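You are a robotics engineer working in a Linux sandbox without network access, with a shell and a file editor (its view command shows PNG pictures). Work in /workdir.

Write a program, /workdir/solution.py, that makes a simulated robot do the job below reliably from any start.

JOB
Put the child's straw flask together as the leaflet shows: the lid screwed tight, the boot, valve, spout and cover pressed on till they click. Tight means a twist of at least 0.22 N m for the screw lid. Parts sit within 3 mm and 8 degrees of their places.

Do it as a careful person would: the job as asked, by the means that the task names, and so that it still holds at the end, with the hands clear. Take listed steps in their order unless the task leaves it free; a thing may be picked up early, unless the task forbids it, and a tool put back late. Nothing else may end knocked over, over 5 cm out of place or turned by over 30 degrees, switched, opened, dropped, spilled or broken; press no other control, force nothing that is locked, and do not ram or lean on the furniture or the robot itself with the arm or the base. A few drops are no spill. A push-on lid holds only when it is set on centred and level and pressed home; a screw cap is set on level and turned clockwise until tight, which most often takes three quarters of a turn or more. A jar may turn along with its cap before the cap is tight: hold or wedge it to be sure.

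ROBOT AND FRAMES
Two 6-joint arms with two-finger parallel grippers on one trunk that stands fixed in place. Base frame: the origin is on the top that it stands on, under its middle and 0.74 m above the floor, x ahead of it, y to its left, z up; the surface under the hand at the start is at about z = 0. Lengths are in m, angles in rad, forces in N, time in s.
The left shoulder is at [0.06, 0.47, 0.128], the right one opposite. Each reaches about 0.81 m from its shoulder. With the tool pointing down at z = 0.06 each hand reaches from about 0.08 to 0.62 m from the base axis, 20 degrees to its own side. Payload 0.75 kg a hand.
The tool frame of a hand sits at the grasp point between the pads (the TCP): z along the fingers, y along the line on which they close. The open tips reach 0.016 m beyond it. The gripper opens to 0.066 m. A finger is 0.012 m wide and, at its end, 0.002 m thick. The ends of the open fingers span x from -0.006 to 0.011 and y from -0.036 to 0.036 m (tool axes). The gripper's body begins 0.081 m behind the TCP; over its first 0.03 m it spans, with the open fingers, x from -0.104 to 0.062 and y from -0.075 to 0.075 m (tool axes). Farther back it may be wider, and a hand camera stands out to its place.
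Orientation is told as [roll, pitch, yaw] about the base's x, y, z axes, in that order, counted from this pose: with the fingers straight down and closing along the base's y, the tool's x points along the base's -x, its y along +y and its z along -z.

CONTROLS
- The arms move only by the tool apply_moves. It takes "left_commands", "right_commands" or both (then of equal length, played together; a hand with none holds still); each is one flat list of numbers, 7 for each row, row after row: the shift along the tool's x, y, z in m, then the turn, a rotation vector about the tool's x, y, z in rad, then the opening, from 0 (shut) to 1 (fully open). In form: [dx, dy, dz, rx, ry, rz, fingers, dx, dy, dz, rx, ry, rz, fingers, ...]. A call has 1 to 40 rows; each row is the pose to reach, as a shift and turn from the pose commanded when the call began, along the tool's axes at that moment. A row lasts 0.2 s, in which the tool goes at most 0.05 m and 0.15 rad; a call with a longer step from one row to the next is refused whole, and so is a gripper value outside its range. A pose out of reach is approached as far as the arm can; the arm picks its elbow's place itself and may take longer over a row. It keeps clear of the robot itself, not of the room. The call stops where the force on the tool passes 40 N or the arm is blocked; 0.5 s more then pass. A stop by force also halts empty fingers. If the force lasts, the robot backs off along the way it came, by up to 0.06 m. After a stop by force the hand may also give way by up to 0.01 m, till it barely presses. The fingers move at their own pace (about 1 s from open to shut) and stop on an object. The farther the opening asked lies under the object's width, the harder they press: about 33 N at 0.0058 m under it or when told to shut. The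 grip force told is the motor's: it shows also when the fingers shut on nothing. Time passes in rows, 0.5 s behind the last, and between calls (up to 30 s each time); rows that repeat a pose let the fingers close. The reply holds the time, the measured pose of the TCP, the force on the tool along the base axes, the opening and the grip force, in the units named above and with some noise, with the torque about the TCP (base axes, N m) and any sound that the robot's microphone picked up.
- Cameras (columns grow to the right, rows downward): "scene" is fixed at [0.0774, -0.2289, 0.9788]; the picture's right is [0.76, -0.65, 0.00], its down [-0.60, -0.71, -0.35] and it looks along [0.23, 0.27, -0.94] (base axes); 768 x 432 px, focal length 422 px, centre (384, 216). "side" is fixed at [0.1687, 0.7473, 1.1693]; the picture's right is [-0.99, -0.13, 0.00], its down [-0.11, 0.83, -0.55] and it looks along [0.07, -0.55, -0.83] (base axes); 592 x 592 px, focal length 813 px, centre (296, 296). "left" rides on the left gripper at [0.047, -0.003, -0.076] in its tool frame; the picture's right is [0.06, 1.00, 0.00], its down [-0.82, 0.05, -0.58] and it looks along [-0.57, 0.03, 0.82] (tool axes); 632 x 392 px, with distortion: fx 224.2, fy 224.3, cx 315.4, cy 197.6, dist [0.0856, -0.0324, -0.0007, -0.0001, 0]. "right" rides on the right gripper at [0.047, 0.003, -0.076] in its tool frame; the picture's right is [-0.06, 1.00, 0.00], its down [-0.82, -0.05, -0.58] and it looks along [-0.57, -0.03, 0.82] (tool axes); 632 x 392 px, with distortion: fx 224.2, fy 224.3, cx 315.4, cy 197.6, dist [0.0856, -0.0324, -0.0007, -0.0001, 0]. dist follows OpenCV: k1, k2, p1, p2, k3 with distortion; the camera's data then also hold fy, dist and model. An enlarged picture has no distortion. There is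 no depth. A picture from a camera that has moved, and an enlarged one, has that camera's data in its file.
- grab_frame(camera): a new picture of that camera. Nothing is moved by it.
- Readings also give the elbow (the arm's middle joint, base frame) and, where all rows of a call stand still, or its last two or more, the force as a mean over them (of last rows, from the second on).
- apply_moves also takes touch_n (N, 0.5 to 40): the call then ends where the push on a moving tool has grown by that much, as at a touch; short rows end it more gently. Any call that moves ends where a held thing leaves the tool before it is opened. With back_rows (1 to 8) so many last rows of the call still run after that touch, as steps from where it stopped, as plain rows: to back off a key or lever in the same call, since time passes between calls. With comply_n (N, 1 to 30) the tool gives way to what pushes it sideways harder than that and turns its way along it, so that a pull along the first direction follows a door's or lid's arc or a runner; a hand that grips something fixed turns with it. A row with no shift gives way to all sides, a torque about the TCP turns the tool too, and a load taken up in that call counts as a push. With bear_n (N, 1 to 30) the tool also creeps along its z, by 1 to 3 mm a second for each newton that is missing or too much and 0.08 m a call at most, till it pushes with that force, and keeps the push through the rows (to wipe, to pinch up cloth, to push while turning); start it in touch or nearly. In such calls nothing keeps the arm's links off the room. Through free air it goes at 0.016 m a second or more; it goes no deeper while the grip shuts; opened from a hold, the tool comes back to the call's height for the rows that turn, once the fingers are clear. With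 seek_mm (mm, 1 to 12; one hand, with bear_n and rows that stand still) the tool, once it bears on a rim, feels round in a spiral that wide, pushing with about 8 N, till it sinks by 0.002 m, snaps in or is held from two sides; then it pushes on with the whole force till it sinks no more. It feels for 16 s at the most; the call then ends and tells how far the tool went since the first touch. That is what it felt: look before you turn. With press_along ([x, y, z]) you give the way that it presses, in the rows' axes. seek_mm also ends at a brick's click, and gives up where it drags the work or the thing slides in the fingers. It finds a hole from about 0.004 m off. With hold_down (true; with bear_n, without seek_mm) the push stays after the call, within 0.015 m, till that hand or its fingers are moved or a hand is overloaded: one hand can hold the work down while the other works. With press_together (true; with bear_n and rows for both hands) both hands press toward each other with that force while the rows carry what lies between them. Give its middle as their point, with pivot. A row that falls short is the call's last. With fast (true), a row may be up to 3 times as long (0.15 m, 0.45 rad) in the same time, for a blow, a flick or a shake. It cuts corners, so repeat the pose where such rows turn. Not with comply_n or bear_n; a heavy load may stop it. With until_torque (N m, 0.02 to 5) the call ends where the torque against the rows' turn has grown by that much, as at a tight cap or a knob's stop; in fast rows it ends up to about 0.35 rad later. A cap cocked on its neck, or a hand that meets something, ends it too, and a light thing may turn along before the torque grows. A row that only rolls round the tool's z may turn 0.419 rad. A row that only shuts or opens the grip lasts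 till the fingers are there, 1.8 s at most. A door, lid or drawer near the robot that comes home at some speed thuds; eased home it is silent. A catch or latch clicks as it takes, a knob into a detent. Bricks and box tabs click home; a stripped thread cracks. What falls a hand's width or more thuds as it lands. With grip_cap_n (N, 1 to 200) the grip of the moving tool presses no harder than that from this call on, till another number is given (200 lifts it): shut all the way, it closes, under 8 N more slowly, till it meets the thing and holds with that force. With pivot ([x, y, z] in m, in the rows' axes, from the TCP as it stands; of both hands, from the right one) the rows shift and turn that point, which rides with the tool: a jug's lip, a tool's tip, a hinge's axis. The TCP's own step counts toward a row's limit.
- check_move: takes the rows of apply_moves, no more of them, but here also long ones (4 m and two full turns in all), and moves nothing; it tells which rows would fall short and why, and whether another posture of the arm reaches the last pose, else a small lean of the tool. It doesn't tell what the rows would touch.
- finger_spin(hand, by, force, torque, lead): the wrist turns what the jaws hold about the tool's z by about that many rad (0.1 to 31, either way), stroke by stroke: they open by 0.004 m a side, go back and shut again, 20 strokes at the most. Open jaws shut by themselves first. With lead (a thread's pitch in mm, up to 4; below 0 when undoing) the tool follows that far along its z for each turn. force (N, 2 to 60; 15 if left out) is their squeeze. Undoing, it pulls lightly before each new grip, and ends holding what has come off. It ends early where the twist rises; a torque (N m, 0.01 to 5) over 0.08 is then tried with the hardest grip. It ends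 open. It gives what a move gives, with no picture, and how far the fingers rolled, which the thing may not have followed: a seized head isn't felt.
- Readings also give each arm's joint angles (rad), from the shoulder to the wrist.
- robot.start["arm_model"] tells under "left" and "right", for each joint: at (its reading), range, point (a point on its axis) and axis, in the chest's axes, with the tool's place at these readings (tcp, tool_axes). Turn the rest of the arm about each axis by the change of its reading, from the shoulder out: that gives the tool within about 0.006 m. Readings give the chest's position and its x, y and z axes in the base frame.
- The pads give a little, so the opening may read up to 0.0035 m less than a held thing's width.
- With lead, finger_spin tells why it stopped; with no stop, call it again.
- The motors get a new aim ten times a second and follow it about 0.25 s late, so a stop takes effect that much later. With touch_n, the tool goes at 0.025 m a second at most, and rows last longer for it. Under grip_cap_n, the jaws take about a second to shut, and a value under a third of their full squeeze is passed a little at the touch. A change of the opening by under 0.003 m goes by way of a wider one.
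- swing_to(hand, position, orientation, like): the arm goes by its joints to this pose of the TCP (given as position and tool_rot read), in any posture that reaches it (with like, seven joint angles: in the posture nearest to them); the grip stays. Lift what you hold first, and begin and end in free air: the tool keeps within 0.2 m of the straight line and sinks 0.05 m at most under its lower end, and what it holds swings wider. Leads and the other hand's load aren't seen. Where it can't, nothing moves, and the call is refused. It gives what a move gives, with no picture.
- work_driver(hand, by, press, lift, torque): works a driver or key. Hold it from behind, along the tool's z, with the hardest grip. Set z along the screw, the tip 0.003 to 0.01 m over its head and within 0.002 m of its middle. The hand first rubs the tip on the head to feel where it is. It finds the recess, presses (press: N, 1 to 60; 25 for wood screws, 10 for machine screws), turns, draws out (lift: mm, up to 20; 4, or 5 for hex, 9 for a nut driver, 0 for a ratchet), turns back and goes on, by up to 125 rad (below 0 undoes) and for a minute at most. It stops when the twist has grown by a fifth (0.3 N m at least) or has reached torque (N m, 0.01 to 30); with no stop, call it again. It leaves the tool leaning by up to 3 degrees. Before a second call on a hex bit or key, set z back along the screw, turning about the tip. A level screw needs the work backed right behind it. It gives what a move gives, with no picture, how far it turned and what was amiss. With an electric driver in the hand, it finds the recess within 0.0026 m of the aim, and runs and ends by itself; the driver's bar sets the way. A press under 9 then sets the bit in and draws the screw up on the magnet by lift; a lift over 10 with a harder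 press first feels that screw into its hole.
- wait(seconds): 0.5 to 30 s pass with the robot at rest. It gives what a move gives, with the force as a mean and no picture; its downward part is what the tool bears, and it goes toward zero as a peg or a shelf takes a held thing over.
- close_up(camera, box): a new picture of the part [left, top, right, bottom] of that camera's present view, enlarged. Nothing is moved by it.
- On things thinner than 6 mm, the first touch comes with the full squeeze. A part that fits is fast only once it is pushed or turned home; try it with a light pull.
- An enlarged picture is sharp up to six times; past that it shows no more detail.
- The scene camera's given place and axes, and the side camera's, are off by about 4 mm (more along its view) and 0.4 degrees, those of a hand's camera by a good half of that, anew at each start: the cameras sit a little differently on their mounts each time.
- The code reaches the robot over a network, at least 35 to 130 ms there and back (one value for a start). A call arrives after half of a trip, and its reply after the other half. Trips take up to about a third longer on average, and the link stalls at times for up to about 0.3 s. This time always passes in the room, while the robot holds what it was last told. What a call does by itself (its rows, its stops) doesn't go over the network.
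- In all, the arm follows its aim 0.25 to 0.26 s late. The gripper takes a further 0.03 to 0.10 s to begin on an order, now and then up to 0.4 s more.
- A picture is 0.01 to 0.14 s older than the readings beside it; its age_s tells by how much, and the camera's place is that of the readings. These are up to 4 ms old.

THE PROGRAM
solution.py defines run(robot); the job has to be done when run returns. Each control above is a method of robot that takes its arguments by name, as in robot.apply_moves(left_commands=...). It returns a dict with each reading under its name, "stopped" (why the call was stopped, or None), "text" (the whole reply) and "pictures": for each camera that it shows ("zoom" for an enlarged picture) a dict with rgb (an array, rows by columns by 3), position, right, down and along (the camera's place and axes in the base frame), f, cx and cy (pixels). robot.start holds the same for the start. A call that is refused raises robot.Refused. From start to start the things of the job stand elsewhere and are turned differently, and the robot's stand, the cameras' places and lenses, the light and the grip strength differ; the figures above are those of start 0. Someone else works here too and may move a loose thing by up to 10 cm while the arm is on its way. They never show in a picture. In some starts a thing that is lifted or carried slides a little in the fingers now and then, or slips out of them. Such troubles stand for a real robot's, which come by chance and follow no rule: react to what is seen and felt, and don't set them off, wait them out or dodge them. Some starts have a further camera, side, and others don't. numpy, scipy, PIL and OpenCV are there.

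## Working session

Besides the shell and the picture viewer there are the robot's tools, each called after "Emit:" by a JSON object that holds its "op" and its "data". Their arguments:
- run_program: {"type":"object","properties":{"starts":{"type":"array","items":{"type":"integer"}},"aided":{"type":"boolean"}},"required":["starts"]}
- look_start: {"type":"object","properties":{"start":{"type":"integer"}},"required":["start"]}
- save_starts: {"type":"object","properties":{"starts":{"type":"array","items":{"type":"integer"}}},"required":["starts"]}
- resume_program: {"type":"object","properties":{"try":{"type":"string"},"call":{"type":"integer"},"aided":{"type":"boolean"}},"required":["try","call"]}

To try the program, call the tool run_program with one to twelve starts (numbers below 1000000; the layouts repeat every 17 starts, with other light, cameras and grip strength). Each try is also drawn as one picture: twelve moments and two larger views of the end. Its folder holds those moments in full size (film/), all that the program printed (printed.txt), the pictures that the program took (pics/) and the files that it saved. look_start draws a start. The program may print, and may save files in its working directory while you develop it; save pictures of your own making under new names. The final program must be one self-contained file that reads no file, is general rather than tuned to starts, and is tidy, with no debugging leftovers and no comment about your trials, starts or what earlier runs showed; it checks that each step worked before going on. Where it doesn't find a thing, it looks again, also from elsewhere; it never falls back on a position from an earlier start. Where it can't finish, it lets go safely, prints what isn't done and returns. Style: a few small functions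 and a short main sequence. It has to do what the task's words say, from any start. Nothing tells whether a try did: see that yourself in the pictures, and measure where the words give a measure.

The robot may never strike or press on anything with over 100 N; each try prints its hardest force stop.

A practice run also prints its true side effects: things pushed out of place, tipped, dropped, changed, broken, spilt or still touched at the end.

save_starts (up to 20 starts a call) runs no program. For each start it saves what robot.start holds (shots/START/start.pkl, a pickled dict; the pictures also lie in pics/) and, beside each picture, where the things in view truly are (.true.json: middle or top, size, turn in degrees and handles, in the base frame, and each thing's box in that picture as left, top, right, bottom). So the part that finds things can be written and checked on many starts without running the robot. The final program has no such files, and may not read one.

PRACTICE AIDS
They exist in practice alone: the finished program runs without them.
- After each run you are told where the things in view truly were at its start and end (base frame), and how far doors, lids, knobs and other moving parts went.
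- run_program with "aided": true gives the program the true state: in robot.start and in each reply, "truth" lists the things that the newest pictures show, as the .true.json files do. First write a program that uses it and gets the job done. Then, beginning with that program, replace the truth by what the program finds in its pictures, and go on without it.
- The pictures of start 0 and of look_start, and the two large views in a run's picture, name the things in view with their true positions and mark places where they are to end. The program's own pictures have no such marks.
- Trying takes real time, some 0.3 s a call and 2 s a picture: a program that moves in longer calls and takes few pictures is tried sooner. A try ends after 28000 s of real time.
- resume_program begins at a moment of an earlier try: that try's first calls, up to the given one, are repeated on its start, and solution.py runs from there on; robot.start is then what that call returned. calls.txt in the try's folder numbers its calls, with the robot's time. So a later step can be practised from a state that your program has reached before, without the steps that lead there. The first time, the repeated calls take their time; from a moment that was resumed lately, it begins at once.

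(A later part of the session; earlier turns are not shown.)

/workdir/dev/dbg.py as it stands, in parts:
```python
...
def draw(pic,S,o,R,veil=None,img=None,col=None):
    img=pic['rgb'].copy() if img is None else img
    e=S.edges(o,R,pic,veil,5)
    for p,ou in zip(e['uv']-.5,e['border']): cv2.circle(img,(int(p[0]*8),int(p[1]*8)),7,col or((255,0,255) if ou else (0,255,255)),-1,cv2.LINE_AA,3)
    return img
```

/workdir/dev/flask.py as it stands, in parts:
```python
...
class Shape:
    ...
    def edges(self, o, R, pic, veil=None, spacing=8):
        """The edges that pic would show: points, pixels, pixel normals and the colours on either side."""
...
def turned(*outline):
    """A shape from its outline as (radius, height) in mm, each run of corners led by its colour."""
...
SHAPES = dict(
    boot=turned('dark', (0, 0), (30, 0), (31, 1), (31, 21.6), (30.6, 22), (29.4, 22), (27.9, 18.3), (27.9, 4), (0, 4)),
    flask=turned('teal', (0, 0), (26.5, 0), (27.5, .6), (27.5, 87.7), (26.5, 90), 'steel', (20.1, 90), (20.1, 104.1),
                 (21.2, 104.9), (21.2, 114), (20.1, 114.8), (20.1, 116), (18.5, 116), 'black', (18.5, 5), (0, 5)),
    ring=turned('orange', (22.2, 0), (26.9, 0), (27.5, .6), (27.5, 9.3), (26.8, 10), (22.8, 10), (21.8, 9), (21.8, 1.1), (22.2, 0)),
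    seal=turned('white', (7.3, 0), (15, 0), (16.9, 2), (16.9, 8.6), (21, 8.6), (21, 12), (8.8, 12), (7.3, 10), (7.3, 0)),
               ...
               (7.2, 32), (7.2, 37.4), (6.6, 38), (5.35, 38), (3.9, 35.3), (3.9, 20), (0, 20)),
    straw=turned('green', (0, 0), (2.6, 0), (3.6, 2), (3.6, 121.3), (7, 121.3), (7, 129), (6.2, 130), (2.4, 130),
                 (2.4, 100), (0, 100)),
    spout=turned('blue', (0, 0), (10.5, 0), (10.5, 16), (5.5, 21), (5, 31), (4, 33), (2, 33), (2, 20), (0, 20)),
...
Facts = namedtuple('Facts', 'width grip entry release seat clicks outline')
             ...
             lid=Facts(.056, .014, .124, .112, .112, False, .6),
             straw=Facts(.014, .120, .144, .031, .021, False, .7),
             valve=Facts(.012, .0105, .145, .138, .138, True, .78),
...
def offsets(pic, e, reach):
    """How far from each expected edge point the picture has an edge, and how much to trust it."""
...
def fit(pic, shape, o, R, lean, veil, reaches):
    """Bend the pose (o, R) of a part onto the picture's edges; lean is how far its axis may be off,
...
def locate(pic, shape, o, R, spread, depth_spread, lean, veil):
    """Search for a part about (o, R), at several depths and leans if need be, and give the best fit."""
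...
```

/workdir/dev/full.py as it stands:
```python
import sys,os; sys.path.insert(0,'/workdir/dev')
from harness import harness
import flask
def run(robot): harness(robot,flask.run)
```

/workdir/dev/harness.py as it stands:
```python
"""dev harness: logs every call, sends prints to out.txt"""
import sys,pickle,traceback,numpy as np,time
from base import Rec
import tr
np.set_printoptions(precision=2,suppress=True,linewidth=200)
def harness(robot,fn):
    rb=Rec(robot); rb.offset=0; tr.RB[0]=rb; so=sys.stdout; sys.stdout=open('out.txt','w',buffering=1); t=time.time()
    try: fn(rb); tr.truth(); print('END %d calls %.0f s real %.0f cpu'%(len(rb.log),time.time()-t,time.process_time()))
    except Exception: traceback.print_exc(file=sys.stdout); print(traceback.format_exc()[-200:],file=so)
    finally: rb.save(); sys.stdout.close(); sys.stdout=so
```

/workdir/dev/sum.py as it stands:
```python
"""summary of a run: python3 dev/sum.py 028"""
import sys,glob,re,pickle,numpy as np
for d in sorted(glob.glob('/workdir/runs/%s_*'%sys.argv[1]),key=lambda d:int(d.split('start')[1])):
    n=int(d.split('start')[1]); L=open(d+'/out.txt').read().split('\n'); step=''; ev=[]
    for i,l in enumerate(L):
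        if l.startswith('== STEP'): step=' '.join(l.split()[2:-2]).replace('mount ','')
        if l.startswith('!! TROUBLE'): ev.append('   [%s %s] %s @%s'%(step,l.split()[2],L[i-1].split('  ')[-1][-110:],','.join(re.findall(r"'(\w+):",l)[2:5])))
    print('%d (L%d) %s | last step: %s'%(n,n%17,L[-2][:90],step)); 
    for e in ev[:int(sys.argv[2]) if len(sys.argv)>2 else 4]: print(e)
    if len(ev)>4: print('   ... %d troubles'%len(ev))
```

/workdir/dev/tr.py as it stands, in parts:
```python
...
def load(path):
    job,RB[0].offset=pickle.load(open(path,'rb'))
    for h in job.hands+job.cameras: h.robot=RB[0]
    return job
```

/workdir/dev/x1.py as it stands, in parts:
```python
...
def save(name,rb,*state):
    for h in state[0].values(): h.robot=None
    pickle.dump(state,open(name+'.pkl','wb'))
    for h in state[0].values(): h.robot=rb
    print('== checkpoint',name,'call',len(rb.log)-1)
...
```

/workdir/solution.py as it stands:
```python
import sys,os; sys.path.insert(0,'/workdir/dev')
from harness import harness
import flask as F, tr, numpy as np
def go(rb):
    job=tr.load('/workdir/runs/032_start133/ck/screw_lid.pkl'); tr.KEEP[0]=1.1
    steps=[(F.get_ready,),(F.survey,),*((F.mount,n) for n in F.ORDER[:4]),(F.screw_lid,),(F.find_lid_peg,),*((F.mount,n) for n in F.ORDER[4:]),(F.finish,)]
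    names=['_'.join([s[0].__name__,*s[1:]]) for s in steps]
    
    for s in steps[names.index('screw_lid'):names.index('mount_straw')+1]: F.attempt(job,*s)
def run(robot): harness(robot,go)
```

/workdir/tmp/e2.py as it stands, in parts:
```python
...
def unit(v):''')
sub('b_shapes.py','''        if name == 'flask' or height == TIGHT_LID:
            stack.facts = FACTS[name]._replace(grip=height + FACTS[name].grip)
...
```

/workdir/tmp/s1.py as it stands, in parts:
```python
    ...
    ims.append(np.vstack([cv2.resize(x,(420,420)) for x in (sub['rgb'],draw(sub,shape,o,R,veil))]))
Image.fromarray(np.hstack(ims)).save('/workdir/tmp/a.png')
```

```bash
cd /workdir; export OMP_NUM_THREADS=1 OPENBLAS_NUM_THREADS=1; cat > tmp/s3.py <<'E'
import sys,pickle; sys.path.insert(0,'/workdir/dev')
import flask as F, numpy as np
np.set_printoptions(precision=1,suppress=True)
def mk(s,t=2.5,c=2): return F.turned('green',(0,0),(t,0),(s,c),(s,121.9),(6.75,121.9),(6.75,129),(6.05,130),(2.3,130),(2.3,100),(0,100))
for f in ('034_start132/v/010','034_start132/v/011','034_start132/v/012','035_start143/v/010','035_start143/v/011','035_start143/v/012','036_start133/v/010','036_start133/v/011','036_start133/v/012','036_start133/v/015','036_start133/v/018'):
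    pic,shape,o,R,spread,ds,lean,veil=pickle.load(open('/workdir/runs/%s.pkl'%f,'rb')); veil.pic=pic
    f0,o0,R0,_=F.locate(pic,shape,o,R,spread,ds,lean,veil); print(f,'old %.2f'%f0,'tilt',R0[:2,2]*1e3,'top',(o0+R0[:,2]*.13-o-R[:,2]*.13)*1e3)
    for s in (3.4,3.5,3.6):
        fo,o1,R1,_=F.fit(pic,mk(s),o0,R0,lean,veil,(7,5)); e=mk(s).edges(o1,R1,pic,veil); off,tr=F.offsets(pic,e,2)
        sh=((e['P']-o1)@R1[:,2]<.11)&((e['P']-o1)@R1[:,2]>.005)&(tr>.1)&e['border']; sg=np.where(e['plus']=='green',-1,1)
        print('   %.1f %.2f tip'%(s,fo),(o1-o0)*1e3,'top',(o1+R1[:,2]*.13-o0-R0[:,2]*.13)*1e3,'tilt',R1[:2,2]*1e3,'shaft px %.2f'%(np.median((off*sg)[sh]) if sh.any() else 0))
E
python3 tmp/s3.py
```

```text
034_start132/v/010 old 0.98 tilt [-36.5   7.6] top [-7.8  6.3 -6.3]
   3.4 0.97 tip [-3.8 -0.1  7.5] top [-4.1 -0.1  7.5] tilt [-39.    7.8] shaft px -0.07
   3.5 0.96 tip [-0.4  0.   5.6] top [-3.  -0.   5.5] tilt [-56.8   7.1] shaft px -0.07
   3.6 0.90 tip [3.1 0.1 3.4] top [-1.7 -0.   3.1] tilt [-73.2   6.6] shaft px -0.11
034_start132/v/011 old 0.99 tilt [-33.   10.4] top [ 0.6 -0.1 -0.9]
   3.4 0.97 tip [-4.4  0.2  4.6] top [-3.   0.1  4.7] tilt [-22.8  10. ] shaft px 0.02
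   3.5 0.98 tip [-1.8  0.1  4.2] top [-2.8  0.1  4.2] tilt [-40.4  10.7] shaft px -0.09
   3.6 0.94 tip [0.4 0.  2.7] top [-1.7  0.1  2.6] tilt [-49.2  11.2] shaft px -0.13
034_start132/v/012 old 1.00 tilt [31.1 31. ] top [ 1.  -0.3  0.7]
   3.4 0.99 tip [-0.6 -0.8  4.5] top [-1.7 -2.3  4.6] tilt [22.9 19.9] shaft px 0.10
   3.5 1.00 tip [-0.3 -0.4  2.7] top [-0.9 -1.3  2.7] tilt [26.3 24.6] shaft px -0.02
   3.6 0.96 tip [-0.  -0.  -0.1] top [ 0.2  0.3 -0.1] tilt [33.  33.4] shaft px -0.04
035_start143/v/010 old 0.95 tilt [-30.9 -16.5] top [ 8.7 -4.9 -9.6]
   3.4 0.96 tip [-1.5 -1.   6.6] top [-3.6 -2.   6.5] tilt [-46.9 -24.1] shaft px -0.15
   3.5 0.91 tip [1.1 0.5 4.9] top [-2.6 -1.4  4.7] tilt [-58.6 -31. ] shaft px -0.23
   3.6 0.86 tip [4.  2.2 2.2] top [-1.  -0.5  1.8] tilt [-69.2 -37.2] shaft px -0.24
035_start143/v/011 old 0.99 tilt [-34.6 -21.5] top [ 1.3  0.8 -2.6]
   3.4 0.97 tip [-2.9 -2.   5.1] top [-2.8 -1.9  5.1] tilt [-34.1 -20.8] shaft px -0.06
   3.5 0.94 tip [-0.5 -0.3  4.2] top [-2.2 -1.5  4.1] tilt [-48.3 -30.5] shaft px -0.10
   3.6 0.87 tip [1.6 1.  2.1] top [-1.  -0.6  1.9] tilt [-54.2 -34.2] shaft px -0.15
035_start143/v/012 old 0.98 tilt [25.1 36.6] top [ 0.1 -0.2  0.7]
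   3.4 0.99 tip [-0.5 -1.1  4.6] top [-1.2 -2.8  4.7] tilt [19.5 23.6] shaft px 0.07
   3.5 0.99 tip [-0.2 -0.6  2.7] top [-0.7 -1.6  2.7] tilt [22.  29.5] shaft px -0.05
   3.6 0.98 tip [-0.  -0.1 -0.1] top [ 0.1  0.3 -0.1] tilt [26.2 39.3] shaft px -0.07
036_start133/v/010 old 0.97 tilt [-28.6   6.2] top [ 2.4 11.  -7.8]
   3.4 0.98 tip [-4.2  0.8  7.3] top [-4.2  0.9  7.3] tilt [-28.6   7.1] shaft px -0.12
   3.5 0.92 tip [-0.1  0.   5.1] top [-2.9  0.6  5. ] tilt [-49.8  10.8] shaft px -0.12
   3.6 0.88 tip [ 4.2 -0.9  2.1] top [-1.   0.2  1.8] tilt [-68.8  15.3] shaft px -0.14
036_start133/v/011 old 0.96 tilt [-23.7  11.9] top [ 0.4 -0.1 -1.2]
   3.4 0.93 tip [-4.2  1.3  4.6] top [-2.7  0.9  4.6] tilt [-11.6   8.4] shaft px -0.03
   3.5 0.92 tip [-2.   0.6  4. ] top [-2.3  0.8  4. ] tilt [-26.1  13. ] shaft px -0.25
   3.6 0.87 tip [ 0.7 -0.2  2.7] top [-1.5  0.5  2.7] tilt [-40.7  17.8] shaft px -0.32
036_start133/v/012 old 1.00 tilt [30.9 21. ] top [-0.5 -0.5  1.4]
   3.4 0.99 tip [-0.5 -1.   4.6] top [-1.2 -2.4  4.6] tilt [24.9 10.2] shaft px 0.07
   3.5 0.99 tip [-0.2 -0.5  2.6] top [-0.7 -1.3  2.7] tilt [27.6 15.2] shaft px -0.04
   3.6 0.96 tip [-0.  -0.1  0.1] top [0.1 0.2 0.1] tilt [32.  23.3] shaft px -0.05
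036_start133/v/015 old 0.98 tilt [0. 7.] top [ 0.7 -0.1 -0.4]
   3.4 0.99 tip [-0.6 -1.   4.6] top [-1.4 -2.6  4.6] tilt [-6.4 -4.9] shaft px 0.07
   3.5 0.98 tip [-0.3 -0.6  2.8] top [-0.8 -1.4  2.8] tilt [-3.6  0.3] shaft px -0.03
   3.6 0.96 tip [-0.  -0.   0.2] top [0.1 0.2 0.2] tilt [1.  8.6] shaft px -0.05
036_start133/v/018 old 0.95 tilt [-4.9  2.2] top [ 1.4  3.  -4.2]
   3.4 0.89 tip [-0.6 -3.5  5.3] top [-1.5 -3.2  5.3] tilt [-11.8   5. ] shaft px 0.00
   3.5 0.89 tip [-0.6 -3.5  5.3] top [-1.5 -3.2  5.3] tilt [-11.8   5. ] shaft px 0.00
   3.6 0.89 tip [-0.6 -3.5  5.3] top [-1.5 -3.2  5.3] tilt [-11.8   5. ] shaft px 0.00
```

```bash
cd /workdir; cat > tmp/e37.py <<'E'
import sys; sys.path.insert(0,'/workdir/tmp'); from ed import *
sub('b_shapes.py',"""(0, 0), (2.6, 0), (3.6, 2), (3.6, 121.3), (7, 121.3), (7, 129), (6.2, 130), (2.4, 130),
                 (2.4, 100), (0, 100)),""","""(0, 0), (2.5, 0), (3.5, 2), (3.5, 121.9), (6.75, 121.9), (6.75, 129), (6.05, 130), (2.3, 130),
                 (2.3, 100), (0, 100)),""")
sub('b_shapes.py',"Facts(.014, .120, .144, .031, .021","Facts(.0135, .119, .144, .032, .021")
E
python3 tmp/e37.py; python3 dev/build.py; export OMP_NUM_THREADS=1 OPENBLAS_NUM_THREADS=1; cat > tmp/s4.py <<'E'
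import sys,pickle; sys.path.insert(0,'/workdir/dev')
import flask as F, numpy as np
from dbg import draw
from PIL import Image
np.set_printoptions(precision=1,suppress=True)
ims=[]
for f in ('034_start132/v/018','036_start133/v/018','035_start143/v/021','035_start143/v/018','035_start143/v/010','035_start143/v/011'):
    pic,shape,o,R,spread,ds,lean,veil=pickle.load(open('/workdir/runs/%s.pkl'%f,'rb')); veil.pic=pic; shape=F.SHAPES['straw']
    f0,o0,R0,_=F.locate(pic,shape,o,R,spread,ds,lean,veil); e=shape.edges(o0,R0,pic,veil); print(f,'%.2f'%f0,'tilt',R0[:2,2]*1e3,'top',(o0+R0[:,2]*.13-o-R[:,2]*.13)*1e3,e['border'].sum(),len(e['P']))
    if '143' in f: ims.append(draw(pic,shape,o0,R0,veil))
Image.fromarray(np.vstack([np.hstack([i[:388,:630] for i in ims[k:k+2]]) for k in (0,2)])).save('/workdir/tmp/a.png')
E
python3 tmp/s4.py
```

```text
034_start132/v/018 0.98 tilt [-13.1  19.9] top [-0.5 -0.2  1.8] 28 71
036_start133/v/018 0.92 tilt [-14.8   4.1] top [-0.1 -0.2  1. ] 28 71
035_start143/v/021 0.97 tilt [1.5 4.8] top [0.2 0.  0.4] 29 81
035_start143/v/018 0.97 tilt [-4.2  0. ] top [-0.5 -0.5 -0.2] 23 66
035_start143/v/010 0.94 tilt [-42.7 -22. ] top [ 6.1 -6.3 -4.8] 75 117
035_start143/v/011 0.97 tilt [-59.5 -38. ] top [-1.5 -1.1  2.4] 116 165
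```

View /workdir/tmp/a.png

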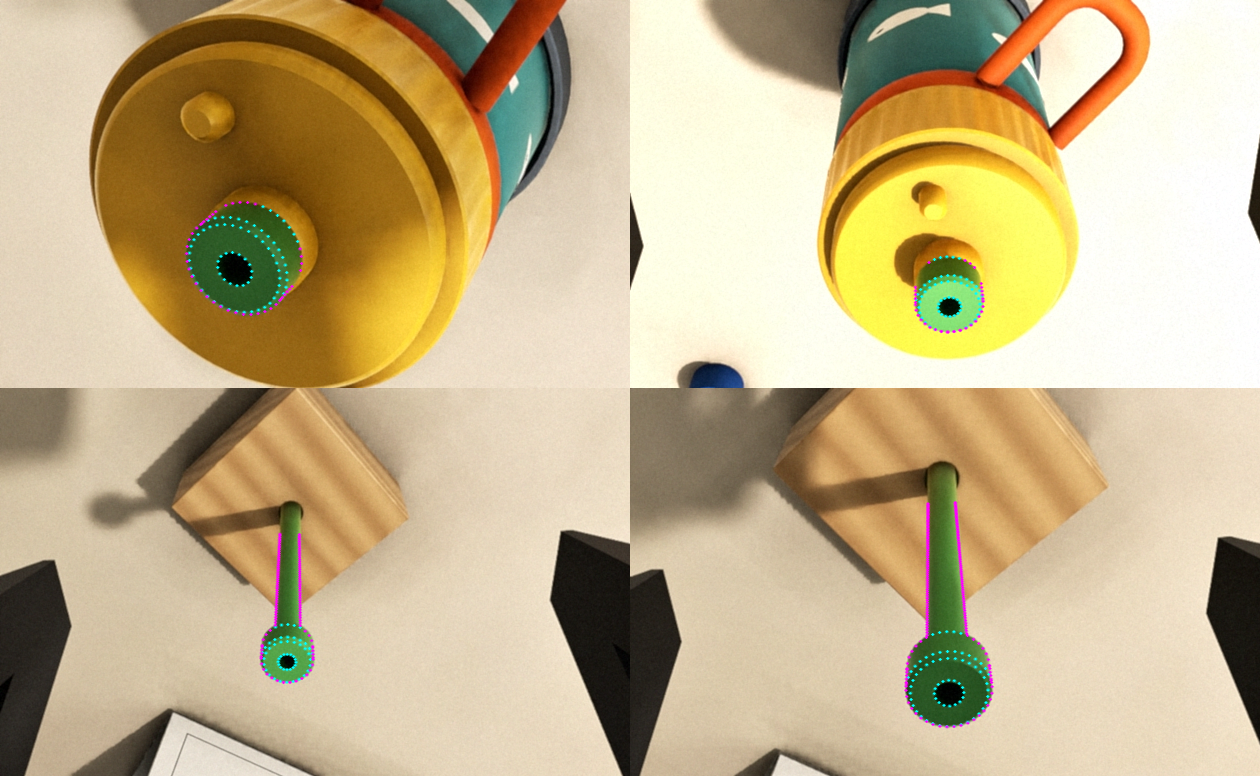

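```bash
cd /workdir; cp dev/full.py solution.py; cp -r src tmp/src_037
```

```text
(no output)
```

Emit:
{"op": "run_program", "data": {"starts": [144,145,146,147,148,149,150,151,152,153,154,155], "aided": true}}

```text
start 144: the program ran to its end; ended at 677 s after 338 calls; force stops 0; side effects: none; picture: runs/037_start144/film.png
truly, at the start (base frame, m): rubber flask boot middle [0.165, 0.109, 0.011], turned -78.0 degrees; carrying ring middle [0.218, 0.228, 0.005], turned -26.0 degrees; mouth seal middle [0.244, 0.054, 0.006], turned -102.0 degrees; drinking straw middle [0.259, -0.452, 0.07], turned 112.0 degrees; small steel flask middle [0.359, -0.132, 0.058], turned 47.0 degrees; screw lid middle [0.27, -0.179, 0.019], turned -82.0 degrees; air valve middle [0.295, 0.036, 0.006], turned 164.0 degrees; drinking spout middle [0.325, -0.279, 0.017], turned 61.0 degrees; spout cover middle [0.138, -0.187, 0.023], turned 106.0 degrees; straw flask leaflet middle [0.552, -0.003, 0.133], turned -89.0 degrees; photo frame middle [0.583, 0.361, 0.104], turned -78.0 degrees; straw holder middle [0.259, -0.452, 0.018], turned -62.0 degrees; round vase middle [0.56, -0.48, 0.095], turned -70.0 degrees
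truly, at the end (base frame, m): rubber flask boot middle [0.208, -0.075, 0.011], turned 175.0 degrees; carrying ring middle [0.191, -0.077, 0.099], turned -173.0 degrees; mouth seal middle [0.207, -0.075, 0.118], turned -156.0 degrees; drinking straw middle [0.207, -0.074, 0.086], turned 175.0 degrees; small steel flask middle [0.208, -0.075, 0.062], turned 42.0 degrees; screw lid middle [0.208, -0.075, 0.125], turned -100.0 degrees; air valve middle [0.204, -0.092, 0.143], turned -178.0 degrees; drinking spout middle [0.208, -0.075, 0.154], turned 3.0 degrees; spout cover middle [0.208, -0.075, 0.153], turned 57.0 degrees; straw holder middle [0.259, -0.452, 0.018], turned -62.0 degrees; round vase middle [0.56, -0.48, 0.095], turned -70.0 degrees; photo frame middle [0.583, 0.361, 0.104], turned -78.0 degrees

start 145: the program ran to its end; ended at 648 s after 336 calls; force stops 0; side effects: none; picture: runs/037_start145/film.png
truly, at the start (base frame, m): rubber flask boot middle [0.338, -0.1, 0.011], turned 25.0 degrees; carrying ring middle [0.365, 0.166, 0.005], turned 122.0 degrees; mouth seal middle [0.177, 0.174, 0.006], turned -53.0 degrees; drinking straw middle [0.395, -0.401, 0.07], turned 95.0 degrees; small steel flask middle [0.24, 0.065, 0.058], turned -146.0 degrees; screw lid middle [0.246, -0.37, 0.019], turned 71.0 degrees; air valve middle [0.417, 0.052, 0.006], turned 57.0 degrees; drinking spout middle [0.308, -0.206, 0.017], turned 118.0 degrees; spout cover middle [0.182, -0.065, 0.023], turned 31.0 degrees; straw flask leaflet middle [0.596, -0.024, 0.133], turned -96.0 degrees; straw holder middle [0.395, -0.401, 0.018], turned -79.0 degrees; photo frame middle [0.683, 0.411, 0.104], turned -78.0 degrees
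truly, at the end (base frame, m): rubber flask boot middle [0.222, -0.142, 0.011], turned 29.0 degrees; carrying ring middle [0.21, -0.152, 0.099], turned -141.0 degrees; mouth seal middle [0.223, -0.142, 0.118], turned -68.0 degrees; drinking straw middle [0.223, -0.142, 0.086], turned 129.0 degrees; small steel flask middle [0.222, -0.142, 0.062], turned -133.0 degrees; screw lid middle [0.222, -0.142, 0.125], turned 93.0 degrees; air valve middle [0.221, -0.125, 0.143], turned 81.0 degrees; drinking spout middle [0.222, -0.142, 0.154], turned -159.0 degrees; spout cover middle [0.222, -0.142, 0.153], turned 4.0 degrees; straw holder middle [0.395, -0.401, 0.018], turned -79.0 degrees

start 146: the program ran to its end; ended at 685 s after 356 calls; force stops 0; side effects: none; picture: runs/037_start146/film.png
truly, at the start (base frame, m): rubber flask boot middle [0.326, -0.131, 0.011], turned -61.0 degrees; carrying ring middle [0.197, 0.241, 0.005], turned 84.0 degrees; mouth seal middle [0.417, 0.24, 0.006], turned -151.0 degrees; drinking straw middle [0.284, -0.339, 0.07], turned 121.0 degrees; small steel flask middle [0.371, 0.098, 0.058], turned -110.0 degrees; screw lid middle [0.273, 0.141, 0.019], turned 109.0 degrees; air valve middle [0.356, -0.018, 0.006], turned -136.0 degrees; drinking spout middle [0.204, 0.109, 0.017], turned -144.0 degrees; spout cover middle [0.144, -0.085, 0.023], turned -160.0 degrees; straw holder middle [0.284, -0.339, 0.018], turned -53.0 degrees; straw flask leaflet middle [0.592, 0.1, 0.133], turned -85.0 degrees; round vase middle [0.61, -0.38, 0.095], turned -70.0 degrees
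truly, at the end (base frame, m): rubber flask boot middle [0.304, -0.169, 0.011], turned -79.0 degrees; carrying ring middle [0.29, -0.177, 0.099], turned -149.0 degrees; mouth seal middle [0.304, -0.168, 0.118], turned 81.0 degrees; drinking straw middle [0.304, -0.169, 0.086], turned 139.0 degrees; small steel flask middle [0.304, -0.169, 0.062], turned -125.0 degrees; screw lid middle [0.304, -0.169, 0.125], turned 65.0 degrees; air valve middle [0.311, -0.153, 0.143], turned -146.0 degrees; drinking spout middle [0.304, -0.169, 0.154], turned -168.0 degrees; spout cover middle [0.304, -0.169, 0.153], turned 179.0 degrees; straw holder middle [0.283, -0.34, 0.018], turned -53.0 degrees; photo frame middle [0.633, 0.461, 0.104], turned -78.0 degrees; round vase middle [0.61, -0.38, 0.095], turned -70.0 degrees

start 147: the program ran to its end; ended at 609 s after 333 calls; force stops 0; side effects: none; picture: runs/037_start147/film.png
truly, at the start (base frame, m): rubber flask boot middle [0.239, 0.099, 0.011], turned -176.0 degrees; carrying ring middle [0.247, -0.069, 0.005], turned -178.0 degrees; mouth seal middle [0.201, 0.327, 0.006], turned -52.0 degrees; drinking straw middle [0.275, -0.345, 0.07], turned 71.0 degrees; small steel flask middle [0.13, 0.008, 0.058], turned 17.0 degrees; screw lid middle [0.351, -0.177, 0.019], turned -164.0 degrees; air valve middle [0.434, -0.358, 0.006], turned 131.0 degrees; drinking spout middle [0.197, 0.003, 0.017], turned 123.0 degrees; spout cover middle [0.349, -0.019, 0.023], turned -29.0 degrees; straw flask leaflet middle [0.54, -0.063, 0.133], turned -86.0 degrees; straw holder middle [0.275, -0.345, 0.018], turned -103.0 degrees; photo frame middle [0.583, 0.411, 0.104], turned -78.0 degrees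; round vase middle [0.56, -0.43, 0.095], turned -70.0 degrees
truly, at the end (base frame, m): rubber flask boot middle [0.163, -0.202, 0.011], turned -174.0 degrees; carrying ring middle [0.156, -0.217, 0.099], turned -117.0 degrees; mouth seal middle [0.163, -0.201, 0.118], turned -9.0 degrees; drinking straw middle [0.163, -0.202, 0.086], turned 115.0 degrees; small steel flask middle [0.163, -0.202, 0.062], turned 41.0 degrees; screw lid middle [0.163, -0.202, 0.125], turned 91.0 degrees; air valve middle [0.163, -0.184, 0.143], turned 63.0 degrees; drinking spout middle [0.163, -0.202, 0.154], turned 123.0 degrees; spout cover middle [0.163, -0.202, 0.153], turned -104.0 degrees; straw holder middle [0.274, -0.345, 0.018], turned -102.0 degrees; round vase middle [0.56, -0.43, 0.095], turned -70.0 degrees; photo frame middle [0.583, 0.411, 0.104], turned -78.0 degrees

start 148: the program ran to its end; ended at 590 s after 328 calls; force stops 0; side effects: none; picture: runs/037_start148/film.png
truly, at the start (base frame, m): rubber flask boot middle [0.277, -0.233, 0.011], turned -127.0 degrees; carrying ring middle [0.331, 0.066, 0.005], turned 70.0 degrees; mouth seal middle [0.228, 0.122, 0.006], turned -119.0 degrees; drinking straw middle [0.391, -0.336, 0.07], turned 86.0 degrees; small steel flask middle [0.363, -0.071, 0.058], turned 117.0 degrees; screw lid middle [0.139, -0.341, 0.019], turned -71.0 degrees; air valve middle [0.293, -0.13, 0.006], turned -54.0 degrees; drinking spout middle [0.111, -0.016, 0.017], turned 60.0 degrees; spout cover middle [0.235, -0.008, 0.023], turned -151.0 degrees; straw flask leaflet middle [0.559, -0.018, 0.133], turned -84.0 degrees; straw holder middle [0.391, -0.336, 0.018], turned -88.0 degrees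; round vase middle [0.61, -0.43, 0.095], turned -70.0 degrees
truly, at the end (base frame, m): rubber flask boot middle [0.277, -0.232, 0.011], turned -125.0 degrees; carrying ring middle [0.28, -0.249, 0.099], turned -78.0 degrees; mouth seal middle [0.277, -0.232, 0.118], turned -142.0 degrees; drinking straw middle [0.277, -0.232, 0.086], turned 134.0 degrees; small steel flask middle [0.277, -0.232, 0.062], turned 92.0 degrees; screw lid middle [0.277, -0.232, 0.125], turned -105.0 degrees; air valve middle [0.273, -0.249, 0.143], turned -42.0 degrees; drinking spout middle [0.277, -0.232, 0.154], turned 84.0 degrees; spout cover middle [0.277, -0.232, 0.153], turned -126.0 degrees; straw holder middle [0.39, -0.336, 0.018], turned -88.0 degrees; round vase middle [0.61, -0.43, 0.095], turned -70.0 degrees; photo frame middle [0.633, 0.411, 0.104], turned -78.0 degrees

start 149: the program ran to its end; ended at 615 s after 340 calls; force stops 0; side effects: none; picture: runs/037_start149/film.png
truly, at the start (base frame, m): rubber flask boot middle [0.268, -0.088, 0.011], turned -101.0 degrees; carrying ring middle [0.274, 0.187, 0.005], turned -60.0 degrees; mouth seal middle [0.364, 0.064, 0.006], turned -42.0 degrees; drinking straw middle [0.267, -0.458, 0.07], turned 126.0 degrees; small steel flask middle [0.055, 0.112, 0.058], turned 107.0 degrees; screw lid middle [0.24, 0.034, 0.019], turned -135.0 degrees; air valve middle [0.096, -0.1, 0.006], turned 22.0 degrees; drinking spout middle [0.381, -0.207, 0.017], turned 27.0 degrees; spout cover middle [0.217, -0.244, 0.023], turned -7.0 degrees; straw flask leaflet middle [0.517, -0.071, 0.133], turned -91.0 degrees; straw holder middle [0.267, -0.458, 0.018], turned -48.0 degrees; photo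 frame middle [0.583, 0.311, 0.104], turned -78.0 degrees; round vase middle [0.56, -0.53, 0.095], turned -70.0 degrees
truly, at the end (base frame, m): rubber flask boot middle [0.238, -0.121, 0.011], turned -100.0 degrees; carrying ring middle [0.255, -0.121, 0.099], turned -1.0 degrees; mouth seal middle [0.238, -0.121, 0.118], turned -37.0 degrees; drinking straw middle [0.238, -0.121, 0.086], turned -169.0 degrees; small steel flask middle [0.238, -0.121, 0.062], turned 18.0 degrees; screw lid middle [0.238, -0.121, 0.125], turned -153.0 degrees; air valve middle [0.223, -0.129, 0.143], turned 30.0 degrees; drinking spout middle [0.238, -0.121, 0.154], turned -121.0 degrees; spout cover middle [0.238, -0.121, 0.153], turned 22.0 degrees; straw holder middle [0.267, -0.458, 0.018], turned -48.0 degrees; round vase middle [0.56, -0.53, 0.095], turned -70.0 degrees; photo frame middle [0.583, 0.311, 0.104], turned -78.0 degrees

start 150: the program ran to its end; ended at 670 s after 366 calls; force stops 0; side effects: none; picture: runs/037_start150/film.png
truly, at the start (base frame, m): rubber flask boot middle [0.269, -0.059, 0.011], turned -96.0 degrees; carrying ring middle [0.583, 0.162, 0.005], turned -5.0 degrees; mouth seal middle [0.432, 0.033, 0.006], turned -58.0 degrees; drinking straw middle [0.277, -0.498, 0.07], turned 93.0 degrees; small steel flask middle [0.2, 0.27, 0.058], turned 163.0 degrees; screw lid middle [0.381, -0.146, 0.019], turned -46.0 degrees; air valve middle [0.409, -0.306, 0.006], turned -64.0 degrees; drinking spout middle [0.338, -0.329, 0.017], turned 66.0 degrees; spout cover middle [0.271, -0.22, 0.023], turned 43.0 degrees; straw holder middle [0.277, -0.498, 0.018], turned -81.0 degrees; photo frame middle [0.683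, 0.311, 0.104], turned -78.0 degrees; straw flask leaflet middle [0.647, -0.17, 0.133], turned -85.0 degrees
truly, at the end (base frame, m): rubber flask boot middle [0.199, -0.123, 0.011], turned -90.0 degrees; carrying ring middle [0.187, -0.134, 0.099], turned -139.0 degrees; mouth seal middle [0.199, -0.123, 0.118], turned -43.0 degrees; drinking straw middle [0.2, -0.123, 0.086], turned 156.0 degrees; small steel flask middle [0.199, -0.123, 0.062], turned 127.0 degrees; screw lid middle [0.199, -0.123, 0.125], turned -29.0 degrees; air valve middle [0.214, -0.131, 0.143], turned -28.0 degrees; drinking spout middle [0.199, -0.123, 0.154], turned -177.0 degrees; spout cover middle [0.199, -0.123, 0.153], turned 80.0 degrees; straw holder middle [0.277, -0.498, 0.018], turned -81.0 degrees

start 151: the program ran to its end; ended at 671 s after 342 calls; force stops 0; side effects: none; picture: runs/037_start151/film.png
truly, at the start (base frame, m): rubber flask boot middle [0.096, -0.181, 0.011], turned 155.0 degrees; carrying ring middle [0.464, 0.332, 0.005], turned 60.0 degrees; mouth seal middle [0.167, 0.031, 0.006], turned 131.0 degrees; drinking straw middle [0.464, -0.264, 0.07], turned 122.0 degrees; small steel flask middle [0.365, 0.12, 0.058], turned 168.0 degrees; screw lid middle [0.309, -0.177, 0.019], turned 56.0 degrees; air valve middle [0.22, 0.169, 0.006], turned -145.0 degrees; drinking spout middle [0.563, -0.23, 0.017], turned -22.0 degrees; spout cover middle [0.356, 0.009, 0.023], turned -91.0 degrees; straw holder middle [0.464, -0.264, 0.018], turned -52.0 degrees; straw flask leaflet middle [0.642, 0.015, 0.133], turned -88.0 degrees
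truly, at the end (base frame, m): rubber flask boot middle [0.204, -0.131, 0.011], turned 141.0 degrees; carrying ring middle [0.194, -0.144, 0.099], turned -125.0 degrees; mouth seal middle [0.204, -0.131, 0.118], turned 121.0 degrees; drinking straw middle [0.203, -0.13, 0.086], turned 178.0 degrees; small steel flask middle [0.204, -0.131, 0.062], turned 114.0 degrees; screw lid middle [0.204, -0.131, 0.125], turned 109.0 degrees; air valve middle [0.198, -0.114, 0.143], turned -120.0 degrees; drinking spout middle [0.204, -0.131, 0.154], turned -103.0 degrees; spout cover middle [0.204, -0.131, 0.153], turned -84.0 degrees; straw holder middle [0.464, -0.264, 0.018], turned -52.0 degrees; round vase middle [0.66, -0.43, 0.095], turned -70.0 degrees

start 152: the program ran to its end; ended at 692 s after 378 calls; force stops 0; side effects: none; picture: runs/037_start152/film.png
truly, at the start (base frame, m): rubber flask boot middle [0.154, -0.209, 0.011], turned 21.0 degrees; carrying ring middle [0.139, 0.156, 0.005], turned -85.0 degrees; mouth seal middle [0.243, 0.374, 0.006], turned 26.0 degrees; drinking straw middle [0.11, -0.323, 0.07], turned 95.0 degrees; small steel flask middle [0.148, -0.092, 0.058], turned -59.0 degrees; screw lid middle [0.171, 0.264, 0.019], turned -148.0 degrees; air valve middle [0.254, 0.047, 0.006], turned 93.0 degrees; drinking spout middle [-0.074, -0.1, 0.017], turned -137.0 degrees; spout cover middle [0.184, 0.008, 0.023], turned 13.0 degrees; straw flask leaflet middle [0.446, 0.065, 0.133], turned -92.0 degrees; round vase middle [0.46, -0.38, 0.095], turned -70.0 degrees; straw holder middle [0.11, -0.323, 0.018], turned -79.0 degrees; photo frame middle [0.483, 0.461, 0.104], turned -78.0 degrees
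truly, at the end (base frame, m): rubber flask boot middle [0.177, -0.184, 0.011], turned 128.0 degrees; carrying ring middle [0.186, -0.198, 0.099], turned -56.0 degrees; mouth seal middle [0.176, -0.185, 0.118], turned 0.0 degrees; drinking straw middle [0.177, -0.184, 0.086], turned 37.0 degrees; small steel flask middle [0.177, -0.184, 0.062], turned -45.0 degrees; screw lid middle [0.177, -0.184, 0.125], turned 177.0 degrees; air valve middle [0.159, -0.183, 0.143], turned 103.0 degrees; drinking spout middle [0.177, -0.184, 0.154], turned 168.0 degrees; spout cover middle [0.177, -0.184, 0.153], turned -35.0 degrees; photo frame middle [0.483, 0.461, 0.104], turned -78.0 degrees; round vase middle [0.46, -0.38, 0.095], turned -70.0 degrees; straw holder middle [0.11, -0.324, 0.018], turned -79.0 degrees

start 153: the program ran to its end; ended at 687 s after 384 calls; force stops 0; side effects: none; picture: runs/037_start153/film.png
truly, at the start (base frame, m): rubber flask boot middle [0.196, -0.146, 0.011], turned -98.0 degrees; carrying ring middle [0.173, 0.333, 0.005], turned -13.0 degrees; mouth seal middle [0.42, 0.178, 0.006], turned -131.0 degrees; drinking straw middle [0.464, -0.258, 0.07], turned 113.0 degrees; small steel flask middle [0.209, 0.032, 0.058], turned -92.0 degrees; screw lid middle [0.291, 0.205, 0.019], turned 23.0 degrees; air valve middle [0.495, 0.148, 0.006], turned -126.0 degrees; drinking spout middle [0.236, 0.092, 0.017], turned -83.0 degrees; spout cover middle [0.316, 0.021, 0.023], turned -157.0 degrees; straw holder middle [0.464, -0.258, 0.018], turned -61.0 degrees; straw flask leaflet middle [0.626, 0.158, 0.133], turned -91.0 degrees; round vase middle [0.66, -0.33, 0.095], turned -70.0 degrees
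truly, at the end (base frame, m): rubber flask boot middle [0.2, -0.145, 0.011], turned -96.0 degrees; carrying ring middle [0.196, -0.161, 0.099], turned -107.0 degrees; mouth seal middle [0.2, -0.145, 0.118], turned -131.0 degrees; drinking straw middle [0.2, -0.146, 0.086], turned 149.0 degrees; small steel flask middle [0.2, -0.145, 0.062], turned -2.0 degrees; screw lid middle [0.2, -0.145, 0.125], turned 45.0 degrees; air valve middle [0.212, -0.133, 0.143], turned 158.0 degrees; drinking spout middle [0.2, -0.145, 0.155], turned -98.0 degrees; spout cover middle [0.2, -0.145, 0.153], turned -147.0 degrees; straw holder middle [0.463, -0.258, 0.018], turned -61.0 degrees

start 154: the program ran to its end; ended at 673 s after 363 calls; force stops 0; side effects: none; picture: runs/037_start154/film.png
truly, at the start (base frame, m): rubber flask boot middle [0.207, 0.075, 0.011], turned 77.0 degrees; carrying ring middle [0.101, 0.248, 0.005], turned 55.0 degrees; mouth seal middle [0.368, 0.237, 0.006], turned -77.0 degrees; drinking straw middle [0.347, -0.321, 0.07], turned 75.0 degrees; small steel flask middle [0.239, 0.392, 0.058], turned -58.0 degrees; screw lid middle [0.272, -0.083, 0.019], turned -91.0 degrees; drinking spout middle [0.339, -0.027, 0.017], turned -1.0 degrees; spout cover middle [0.197, -0.279, 0.023], turned 47.0 degrees; straw flask leaflet middle [0.536, 0.058, 0.133], turned -91.0 degrees; straw holder middle [0.347, -0.321, 0.018], turned -99.0 degrees; photo frame middle [0.633, 0.461, 0.104], turned -78.0 degrees; round vase middle [0.61, -0.38, 0.095], turned -70.0 degrees
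truly, at the end (base frame, m): rubber flask boot middle [0.178, -0.164, 0.011], turned 76.0 degrees; carrying ring middle [0.16, -0.164, 0.099], turned -179.0 degrees; mouth seal middle [0.177, -0.164, 0.118], turned -11.0 degrees; drinking straw middle [0.178, -0.164, 0.086], turned 126.0 degrees; small steel flask middle [0.178, -0.164, 0.062], turned -134.0 degrees; screw lid middle [0.178, -0.164, 0.125], turned -88.0 degrees; air valve middle [0.178, -0.181, 0.143], turned -142.0 degrees; drinking spout middle [0.178, -0.164, 0.154], turned 26.0 degrees; spout cover middle [0.178, -0.164, 0.153], turned 55.0 degrees; straw holder middle [0.347, -0.321, 0.018], turned -99.0 degrees; photo frame middle [0.633, 0.461, 0.104], turned -78.0 degrees; round vase middle [0.61, -0.38, 0.095], turned -70.0 degrees

start 155: the program ran to its end; ended at 657 s after 353 calls; force stops 0; side effects: none; picture: runs/037_start155/film.png
truly, at the start (base frame, m): rubber flask boot middle [0.209, 0.081, 0.011], turned 7.0 degrees; carrying ring middle [0.229, 0.339, 0.005], turned -152.0 degrees; mouth seal middle [0.126, 0.164, 0.006], turned -39.0 degrees; drinking straw middle [0.248, -0.361, 0.07], turned 52.0 degrees; small steel flask middle [0.097, 0.286, 0.058], turned -39.0 degrees; screw lid middle [0.239, -0.256, 0.019], turned -59.0 degrees; air valve middle [0.193, -0.034, 0.006], turned 175.0 degrees; drinking spout middle [0.228, -0.013, 0.017], turned 175.0 degrees; spout cover middle [0.081, -0.275, 0.023], turned 15.0 degrees; straw flask leaflet middle [0.432, 0.091, 0.133], turned -95.0 degrees; photo frame middle [0.533, 0.461, 0.104], turned -78.0 degrees; straw holder middle [0.248, -0.361, 0.018], turned -122.0 degrees; round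 vase middle [0.51, -0.38, 0.095], turned -70.0 degrees
truly, at the end (base frame, m): rubber flask boot middle [0.202, -0.216, 0.011], turned -16.0 degrees; carrying ring middle [0.217, -0.21, 0.099], turned 19.0 degrees; mouth seal middle [0.202, -0.216, 0.118], turned 2.0 degrees; drinking straw middle [0.202, -0.216, 0.086], turned 80.0 degrees; small steel flask middle [0.202, -0.216, 0.062], turned 91.0 degrees; screw lid middle [0.202, -0.216, 0.125], turned -61.0 degrees; air valve middle [0.21, -0.231, 0.143], turned -123.0 degrees; drinking spout middle [0.202, -0.216, 0.154], turned -149.0 degrees; spout cover middle [0.202, -0.216, 0.153], turned -159.0 degrees; straw holder middle [0.248, -0.362, 0.018], turned -122.0 degrees; photo frame middle [0.533, 0.461, 0.104], turned -78.0 degrees; round vase middle [0.51, -0.38, 0.095], turned -70.0 degrees
```

```bash
cd /workdir; python3 dev/sum.py 037; grep -h AIM runs/037*/out.txt | cut -c1-140; for d in runs/037*; do grep " stroke" $d/out.txt | tail -1 | cut -c1-90; done; grep -h "SHUT.*straw" runs/037*/out.txt | cut -c1-130; grep -h "lower.* 0.032" runs/037*/out.txt | cut -c1-100
```

```text
144 (L8) END 339 calls 1405 s real 127 cpu | last step: finish
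145 (L9) END 337 calls 1336 s real 117 cpu | last step: finish
146 (L10) END 357 calls 1381 s real 130 cpu | last step: finish
   [flask c31] the stack is not where it was @fetch,clear_site,make_way
147 (L11) END 334 calls 1293 s real 98 cpu | last step: finish
   [lid c142] the lid is not where it was @fetch,pick,close_on
148 (L12) END 329 calls 1252 s real 105 cpu | last step: finish
   [flask c31] the cover is not where it was @fetch,clear_site,make_way
149 (L13) END 341 calls 1303 s real 115 cpu | last step: finish
   [valve c260] the valve is not where it was @fetch,pick,close_on
150 (L14) END 367 calls 1364 s real 100 cpu | last step: finish
   [flask c28] the stack is not where it was @fetch,clear_site,make_way
151 (L15) END 343 calls 1347 s real 116 cpu | last step: finish
152 (L16) END 379 calls 1360 s real 92 cpu | last step: finish
153 (L0) END 385 calls 1313 s real 95 cpu | last step: finish
   [seal c121] the seal is not where it was @fetch,pick,close_on
154 (L1) END 364 calls 1352 s real 96 cpu | last step: finish
155 (L2) END 354 calls 1339 s real 91 cpu | last step: finish
  AIM c248 centre true [1.3,0.6] est [0.3,-0.4] dz true 90 est 89.3 tilt 1 tip est [0.2,-0.3] held [1.6,-0.2,9.1] [-0.05 -0.02 -1.  ]
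  AIM c248 centre true [0.0,0.0] est [-0.8,-0.2] dz true 87 est 85.0 tilt 1 tip est [-0.8,-0.2] held [1.7,-0.2,9.3] [-0.04 -0.   -1.  ]
  AIM c275 centre true [0.0,0.0] est [-0.2,-0.3] dz true 90 est 89.2 tilt 1 tip est [-0.7,-0.3] held [3.0,-0.1,8.1] [-0.04 -0.   -1.  ]
  AIM c246 centre true [0.9,-0.4] est [-0.1,0.2] dz true 87 est 87.2 tilt 0 tip est [-0.1,0.0] held [2.6,-0.1,8.2] [-0.06 -0.01 -1.  ]
  AIM c243 centre true [2.2,-0.4] est [0.6,-0.2] dz true 89 est 87.5 tilt 0 tip est [0.8,-0.1] held [-0.5,-0.2,10.8] [-0.08  0.01 -1.  ]
  AIM c240 centre true [0.0,0.0] est [-0.0,-0.1] dz true 88 est 87.1 tilt 1 tip est [-0.4,-0.1] held [3.1,-0.2,9.2] [-0.02  0.01 -1.  ]
  AIM c277 centre true [0.5,0.9] est [0.6,0.0] dz true 89 est 88.3 tilt 0 tip est [0.5,0.1] held [2.3,-0.1,8.6] [-0.01 -0.01 -1.  ]
  AIM c247 centre true [1.6,-1.5] est [0.7,-0.0] dz true 89 est 87.9 tilt 1 tip est [0.5,0.1] held [3.1,-0.2,6.4] [-0.05  0.01 -1.  ]
  AIM c281 centre true [-0.8,-1.2] est [-0.0,-0.7] dz true 86 est 87.3 tilt 0 tip est [-0.2,-0.7] held [3.4,-0.1,8.3] [ 0.3  -0.01 -0.95]
  AIM c281 centre true [-0.4,-0.9] est [-0.1,0.2] dz true 90 est 90.4 tilt 0 tip est [-0.5,0.2] held [4.8,-0.3,10.6] [-0.04 -0.01 -1.  ]
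  AIM c278 centre true [0.6,-1.3] est [0.3,-0.5] dz true 90 est 89.5 tilt 1 tip est [0.4,-0.8] held [3.8,-0.2,9.2] [-0.04  0.01 -1.  ]
  AIM c267 centre true [2.2,-0.3] est [-0.1,-0.4] dz true 90 est 87.9 tilt 1 tip est [-0.2,-0.4] held [2.7,-0.1,9.9] [-0.07 -0.02 -1.  ]
 stroke c208 12.64 q6 -1.46 z 128.2 F[0.5, 1.1, 0.7] T[-0.1, -0.01, 0.46] open 54.8 grip 2
 stroke c207 12.63 q6 -1.44 z 130.8 F[0.2, 1.4, 2.2] T[-0.15, -0.01, 0.43] open 54.2 grip 
 stroke c238 12.65 q6 -1.08 z 130.7 F[-1.0, 1.3, 1.8] T[-0.17, 0.04, 0.41] open 54.1 grip 
 stroke c207 12.64 q6 -1.43 z 129.3 F[0.2, -1.6, 1.3] T[-0.03, -0.02, 0.49] open 54.1 grip
 stroke c200 12.63 q6 -1.36 z 130.3 F[0.4, -1.2, 2.7] T[0.01, 0.05, 0.47] open 54.1 grip 3
 stroke c200 12.64 q6 -1.34 z 130.6 F[-0.4, -2.7, -1.8] T[0.11, -0.11, 0.45] open 55.0 gri
 stroke c237 12.71 q6 -1.23 z 129.4 F[-0.6, 0.5, 1.0] T[-0.16, 0.11, 0.43] open 54.2 grip 
 stroke c205 12.63 q6 -1.43 z 129.5 F[-0.6, -1.8, 0.6] T[0.02, 0.06, 0.43] open 54.0 grip 
 stroke c241 12.63 q6 -1.34 z 130.5 F[0.0, -0.7, 2.9] T[-0.11, 0.03, 0.43] open 54.2 grip 
 stroke c236 12.61 q6 -1.41 z 130.6 F[0.7, 1.8, 3.1] T[-0.29, -0.02, 0.46] open 54.0 grip 
 stroke c236 12.65 q6 -1.28 z 129.9 F[-1.5, -2.8, -2.3] T[0.12, -0.1, 0.41] open 54.4 grip
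 stroke c229 12.63 q6 -1.29 z 131.0 F[0.1, -0.3, 0.9] T[0.02, 0.06, 0.47] open 54.7 grip 3
 SHUT c237 right straw [253.0,-456.0,5.0] pitch 0.04 q6 0.0 F[-0.2, 0.2, 5.7] T[-0.01, -0.02, 0.01] open 10.4 grip 28 popsnap 
 SHUT c234 right straw [399.0,-398.0,5.0] pitch 0.03 q6 -0.0 F[-0.8, -0.1, 3.4] T[0.01, -0.05, -0.03] open 9.9 grip 33  
 SHUT c264 right straw [286.0,-334.0,4.0] pitch 0.04 q6 0.0 F[0.0, 0.9, 7.2] T[-0.06, 0.17, -0.03] open 10.4 grip 24  
 SHUT c236 right straw [277.0,-346.0,5.0] pitch 0.05 q6 0.1 F[1.4, 0.9, 7.6] T[-0.07, 0.13, 0.01] open 10.4 grip 30  
 SHUT c228 right straw [391.0,-336.0,5.0] pitch 0.05 q6 -0.0 F[0.8, -0.3, 6.6] T[-0.04, 0.12, 0.01] open 11.9 grip 33  
 SHUT c228 right straw [269.0,-460.0,5.0] pitch 0.02 q6 0.1 F[2.1, -0.5, -0.4] T[0.01, 0.12, -0.04] open 10.6 grip 27  
 SHUT c266 right straw [275.0,-496.0,5.0] pitch 0.01 q6 -0.1 F[1.0, -0.9, 3.1] T[0.06, 0.12, 0.0] open 10.9 grip 23 popsnap 
 SHUT c235 right straw [464.0,-259.0,5.0] pitch 0.04 q6 0.0 F[5.4, 3.8, -0.2] T[-0.06, 0.09, -0.01] open 9.5 grip 33  
 SHUT c269 right straw [109.0,-322.0,6.0] pitch 0.30 q6 -0.1 F[-0.4, -0.5, 4.3] T[0.0, -0.03, 0.02] open 12.1 grip 22  
 SHUT c268 right straw [469.0,-256.0,5.0] pitch 0.04 q6 0.1 F[6.3, 3.3, 0.4] T[-0.02, 0.13, 0.01] open 12.0 grip 33  
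 SHUT c265 right straw [357.0,-316.0,5.0] pitch 0.05 q6 0.1 F[0.2, 0.2, 0.0] T[0.02, -0.16, 0.03] open 10.7 grip 22  
 SHUT c257 right straw [256.0,-364.0,5.0] pitch 0.06 q6 0.2 F[0.1, 0.0, 8.2] T[-0.08, 0.13, 0.03] open 10.2 grip 31  
 lower c251 0.032 [0.4,-0.9,-1.8] F[0.5, 0.5, 2.6] T[-0.1, 0.06, 0.02] open 10.0 grip 28  
 lower c251 0.032 [0.0,0.1,1.0] F[0.9, 2.5, 5.0] T[-0.12, 0.04, 0.0] open 9.9 grip 34  
 lower c278 0.032 [-1.1,-0.1,-0.2] F[0.1, 0.7, 2.9] T[-0.1, 0.11, -0.01] open 10.4 grip 24  
 lower c249 0.032 [1.1,0.6,-0.8] F[0.2, -0.2, 1.6] T[-0.09, 0.07, -0.04] open 10.4 grip 30  
 lower c246 0.032 [-1.2,-0.9,-0.6] F[0.6, 0.7, 2.8] T[-0.11, 0.05, 0.02] open 11.9 grip 33  
 lower c243 0.032 [0.4,-0.0,-0.1] F[0.6, 0.5, 3.1] T[-0.09, 0.07, -0.01] open 10.6 grip 27  
 lower c280 0.032 [-0.2,-0.1,-0.8] F[0.0, -0.5, 1.5] T[-0.11, 0.08, -0.03] open 10.9 grip 23  
 lower c252 0.032 [0.8,-1.5,-2.0] F[-0.5, 0.6, 15.3] T[-0.05, -0.11, -0.02] open 9.5 grip 34  
 lower c285 0.032 [-0.8,0.1,-0.7] F[0.3, 1.3, 8.6] T[-0.13, 0.09, 0.0] open 12.1 grip 21  
 lower c284 0.032 [1.1,0.5,2.3] F[0.6, 0.6, 5.8] T[-0.14, 0.07, 0.01] open 12.0 grip 33  
 lower c281 0.032 [-1.0,-0.5,-0.1] F[-0.5, 1.2, 2.5] T[-0.12, 0.06, 0.01] open 10.7 grip 22  
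 lower c270 0.032 [0.6,-2.1,-0.9] F[1.3, 0.4, 2.7] T[-0.13, 0.05, -0.02] open 10.2 grip 31  
```

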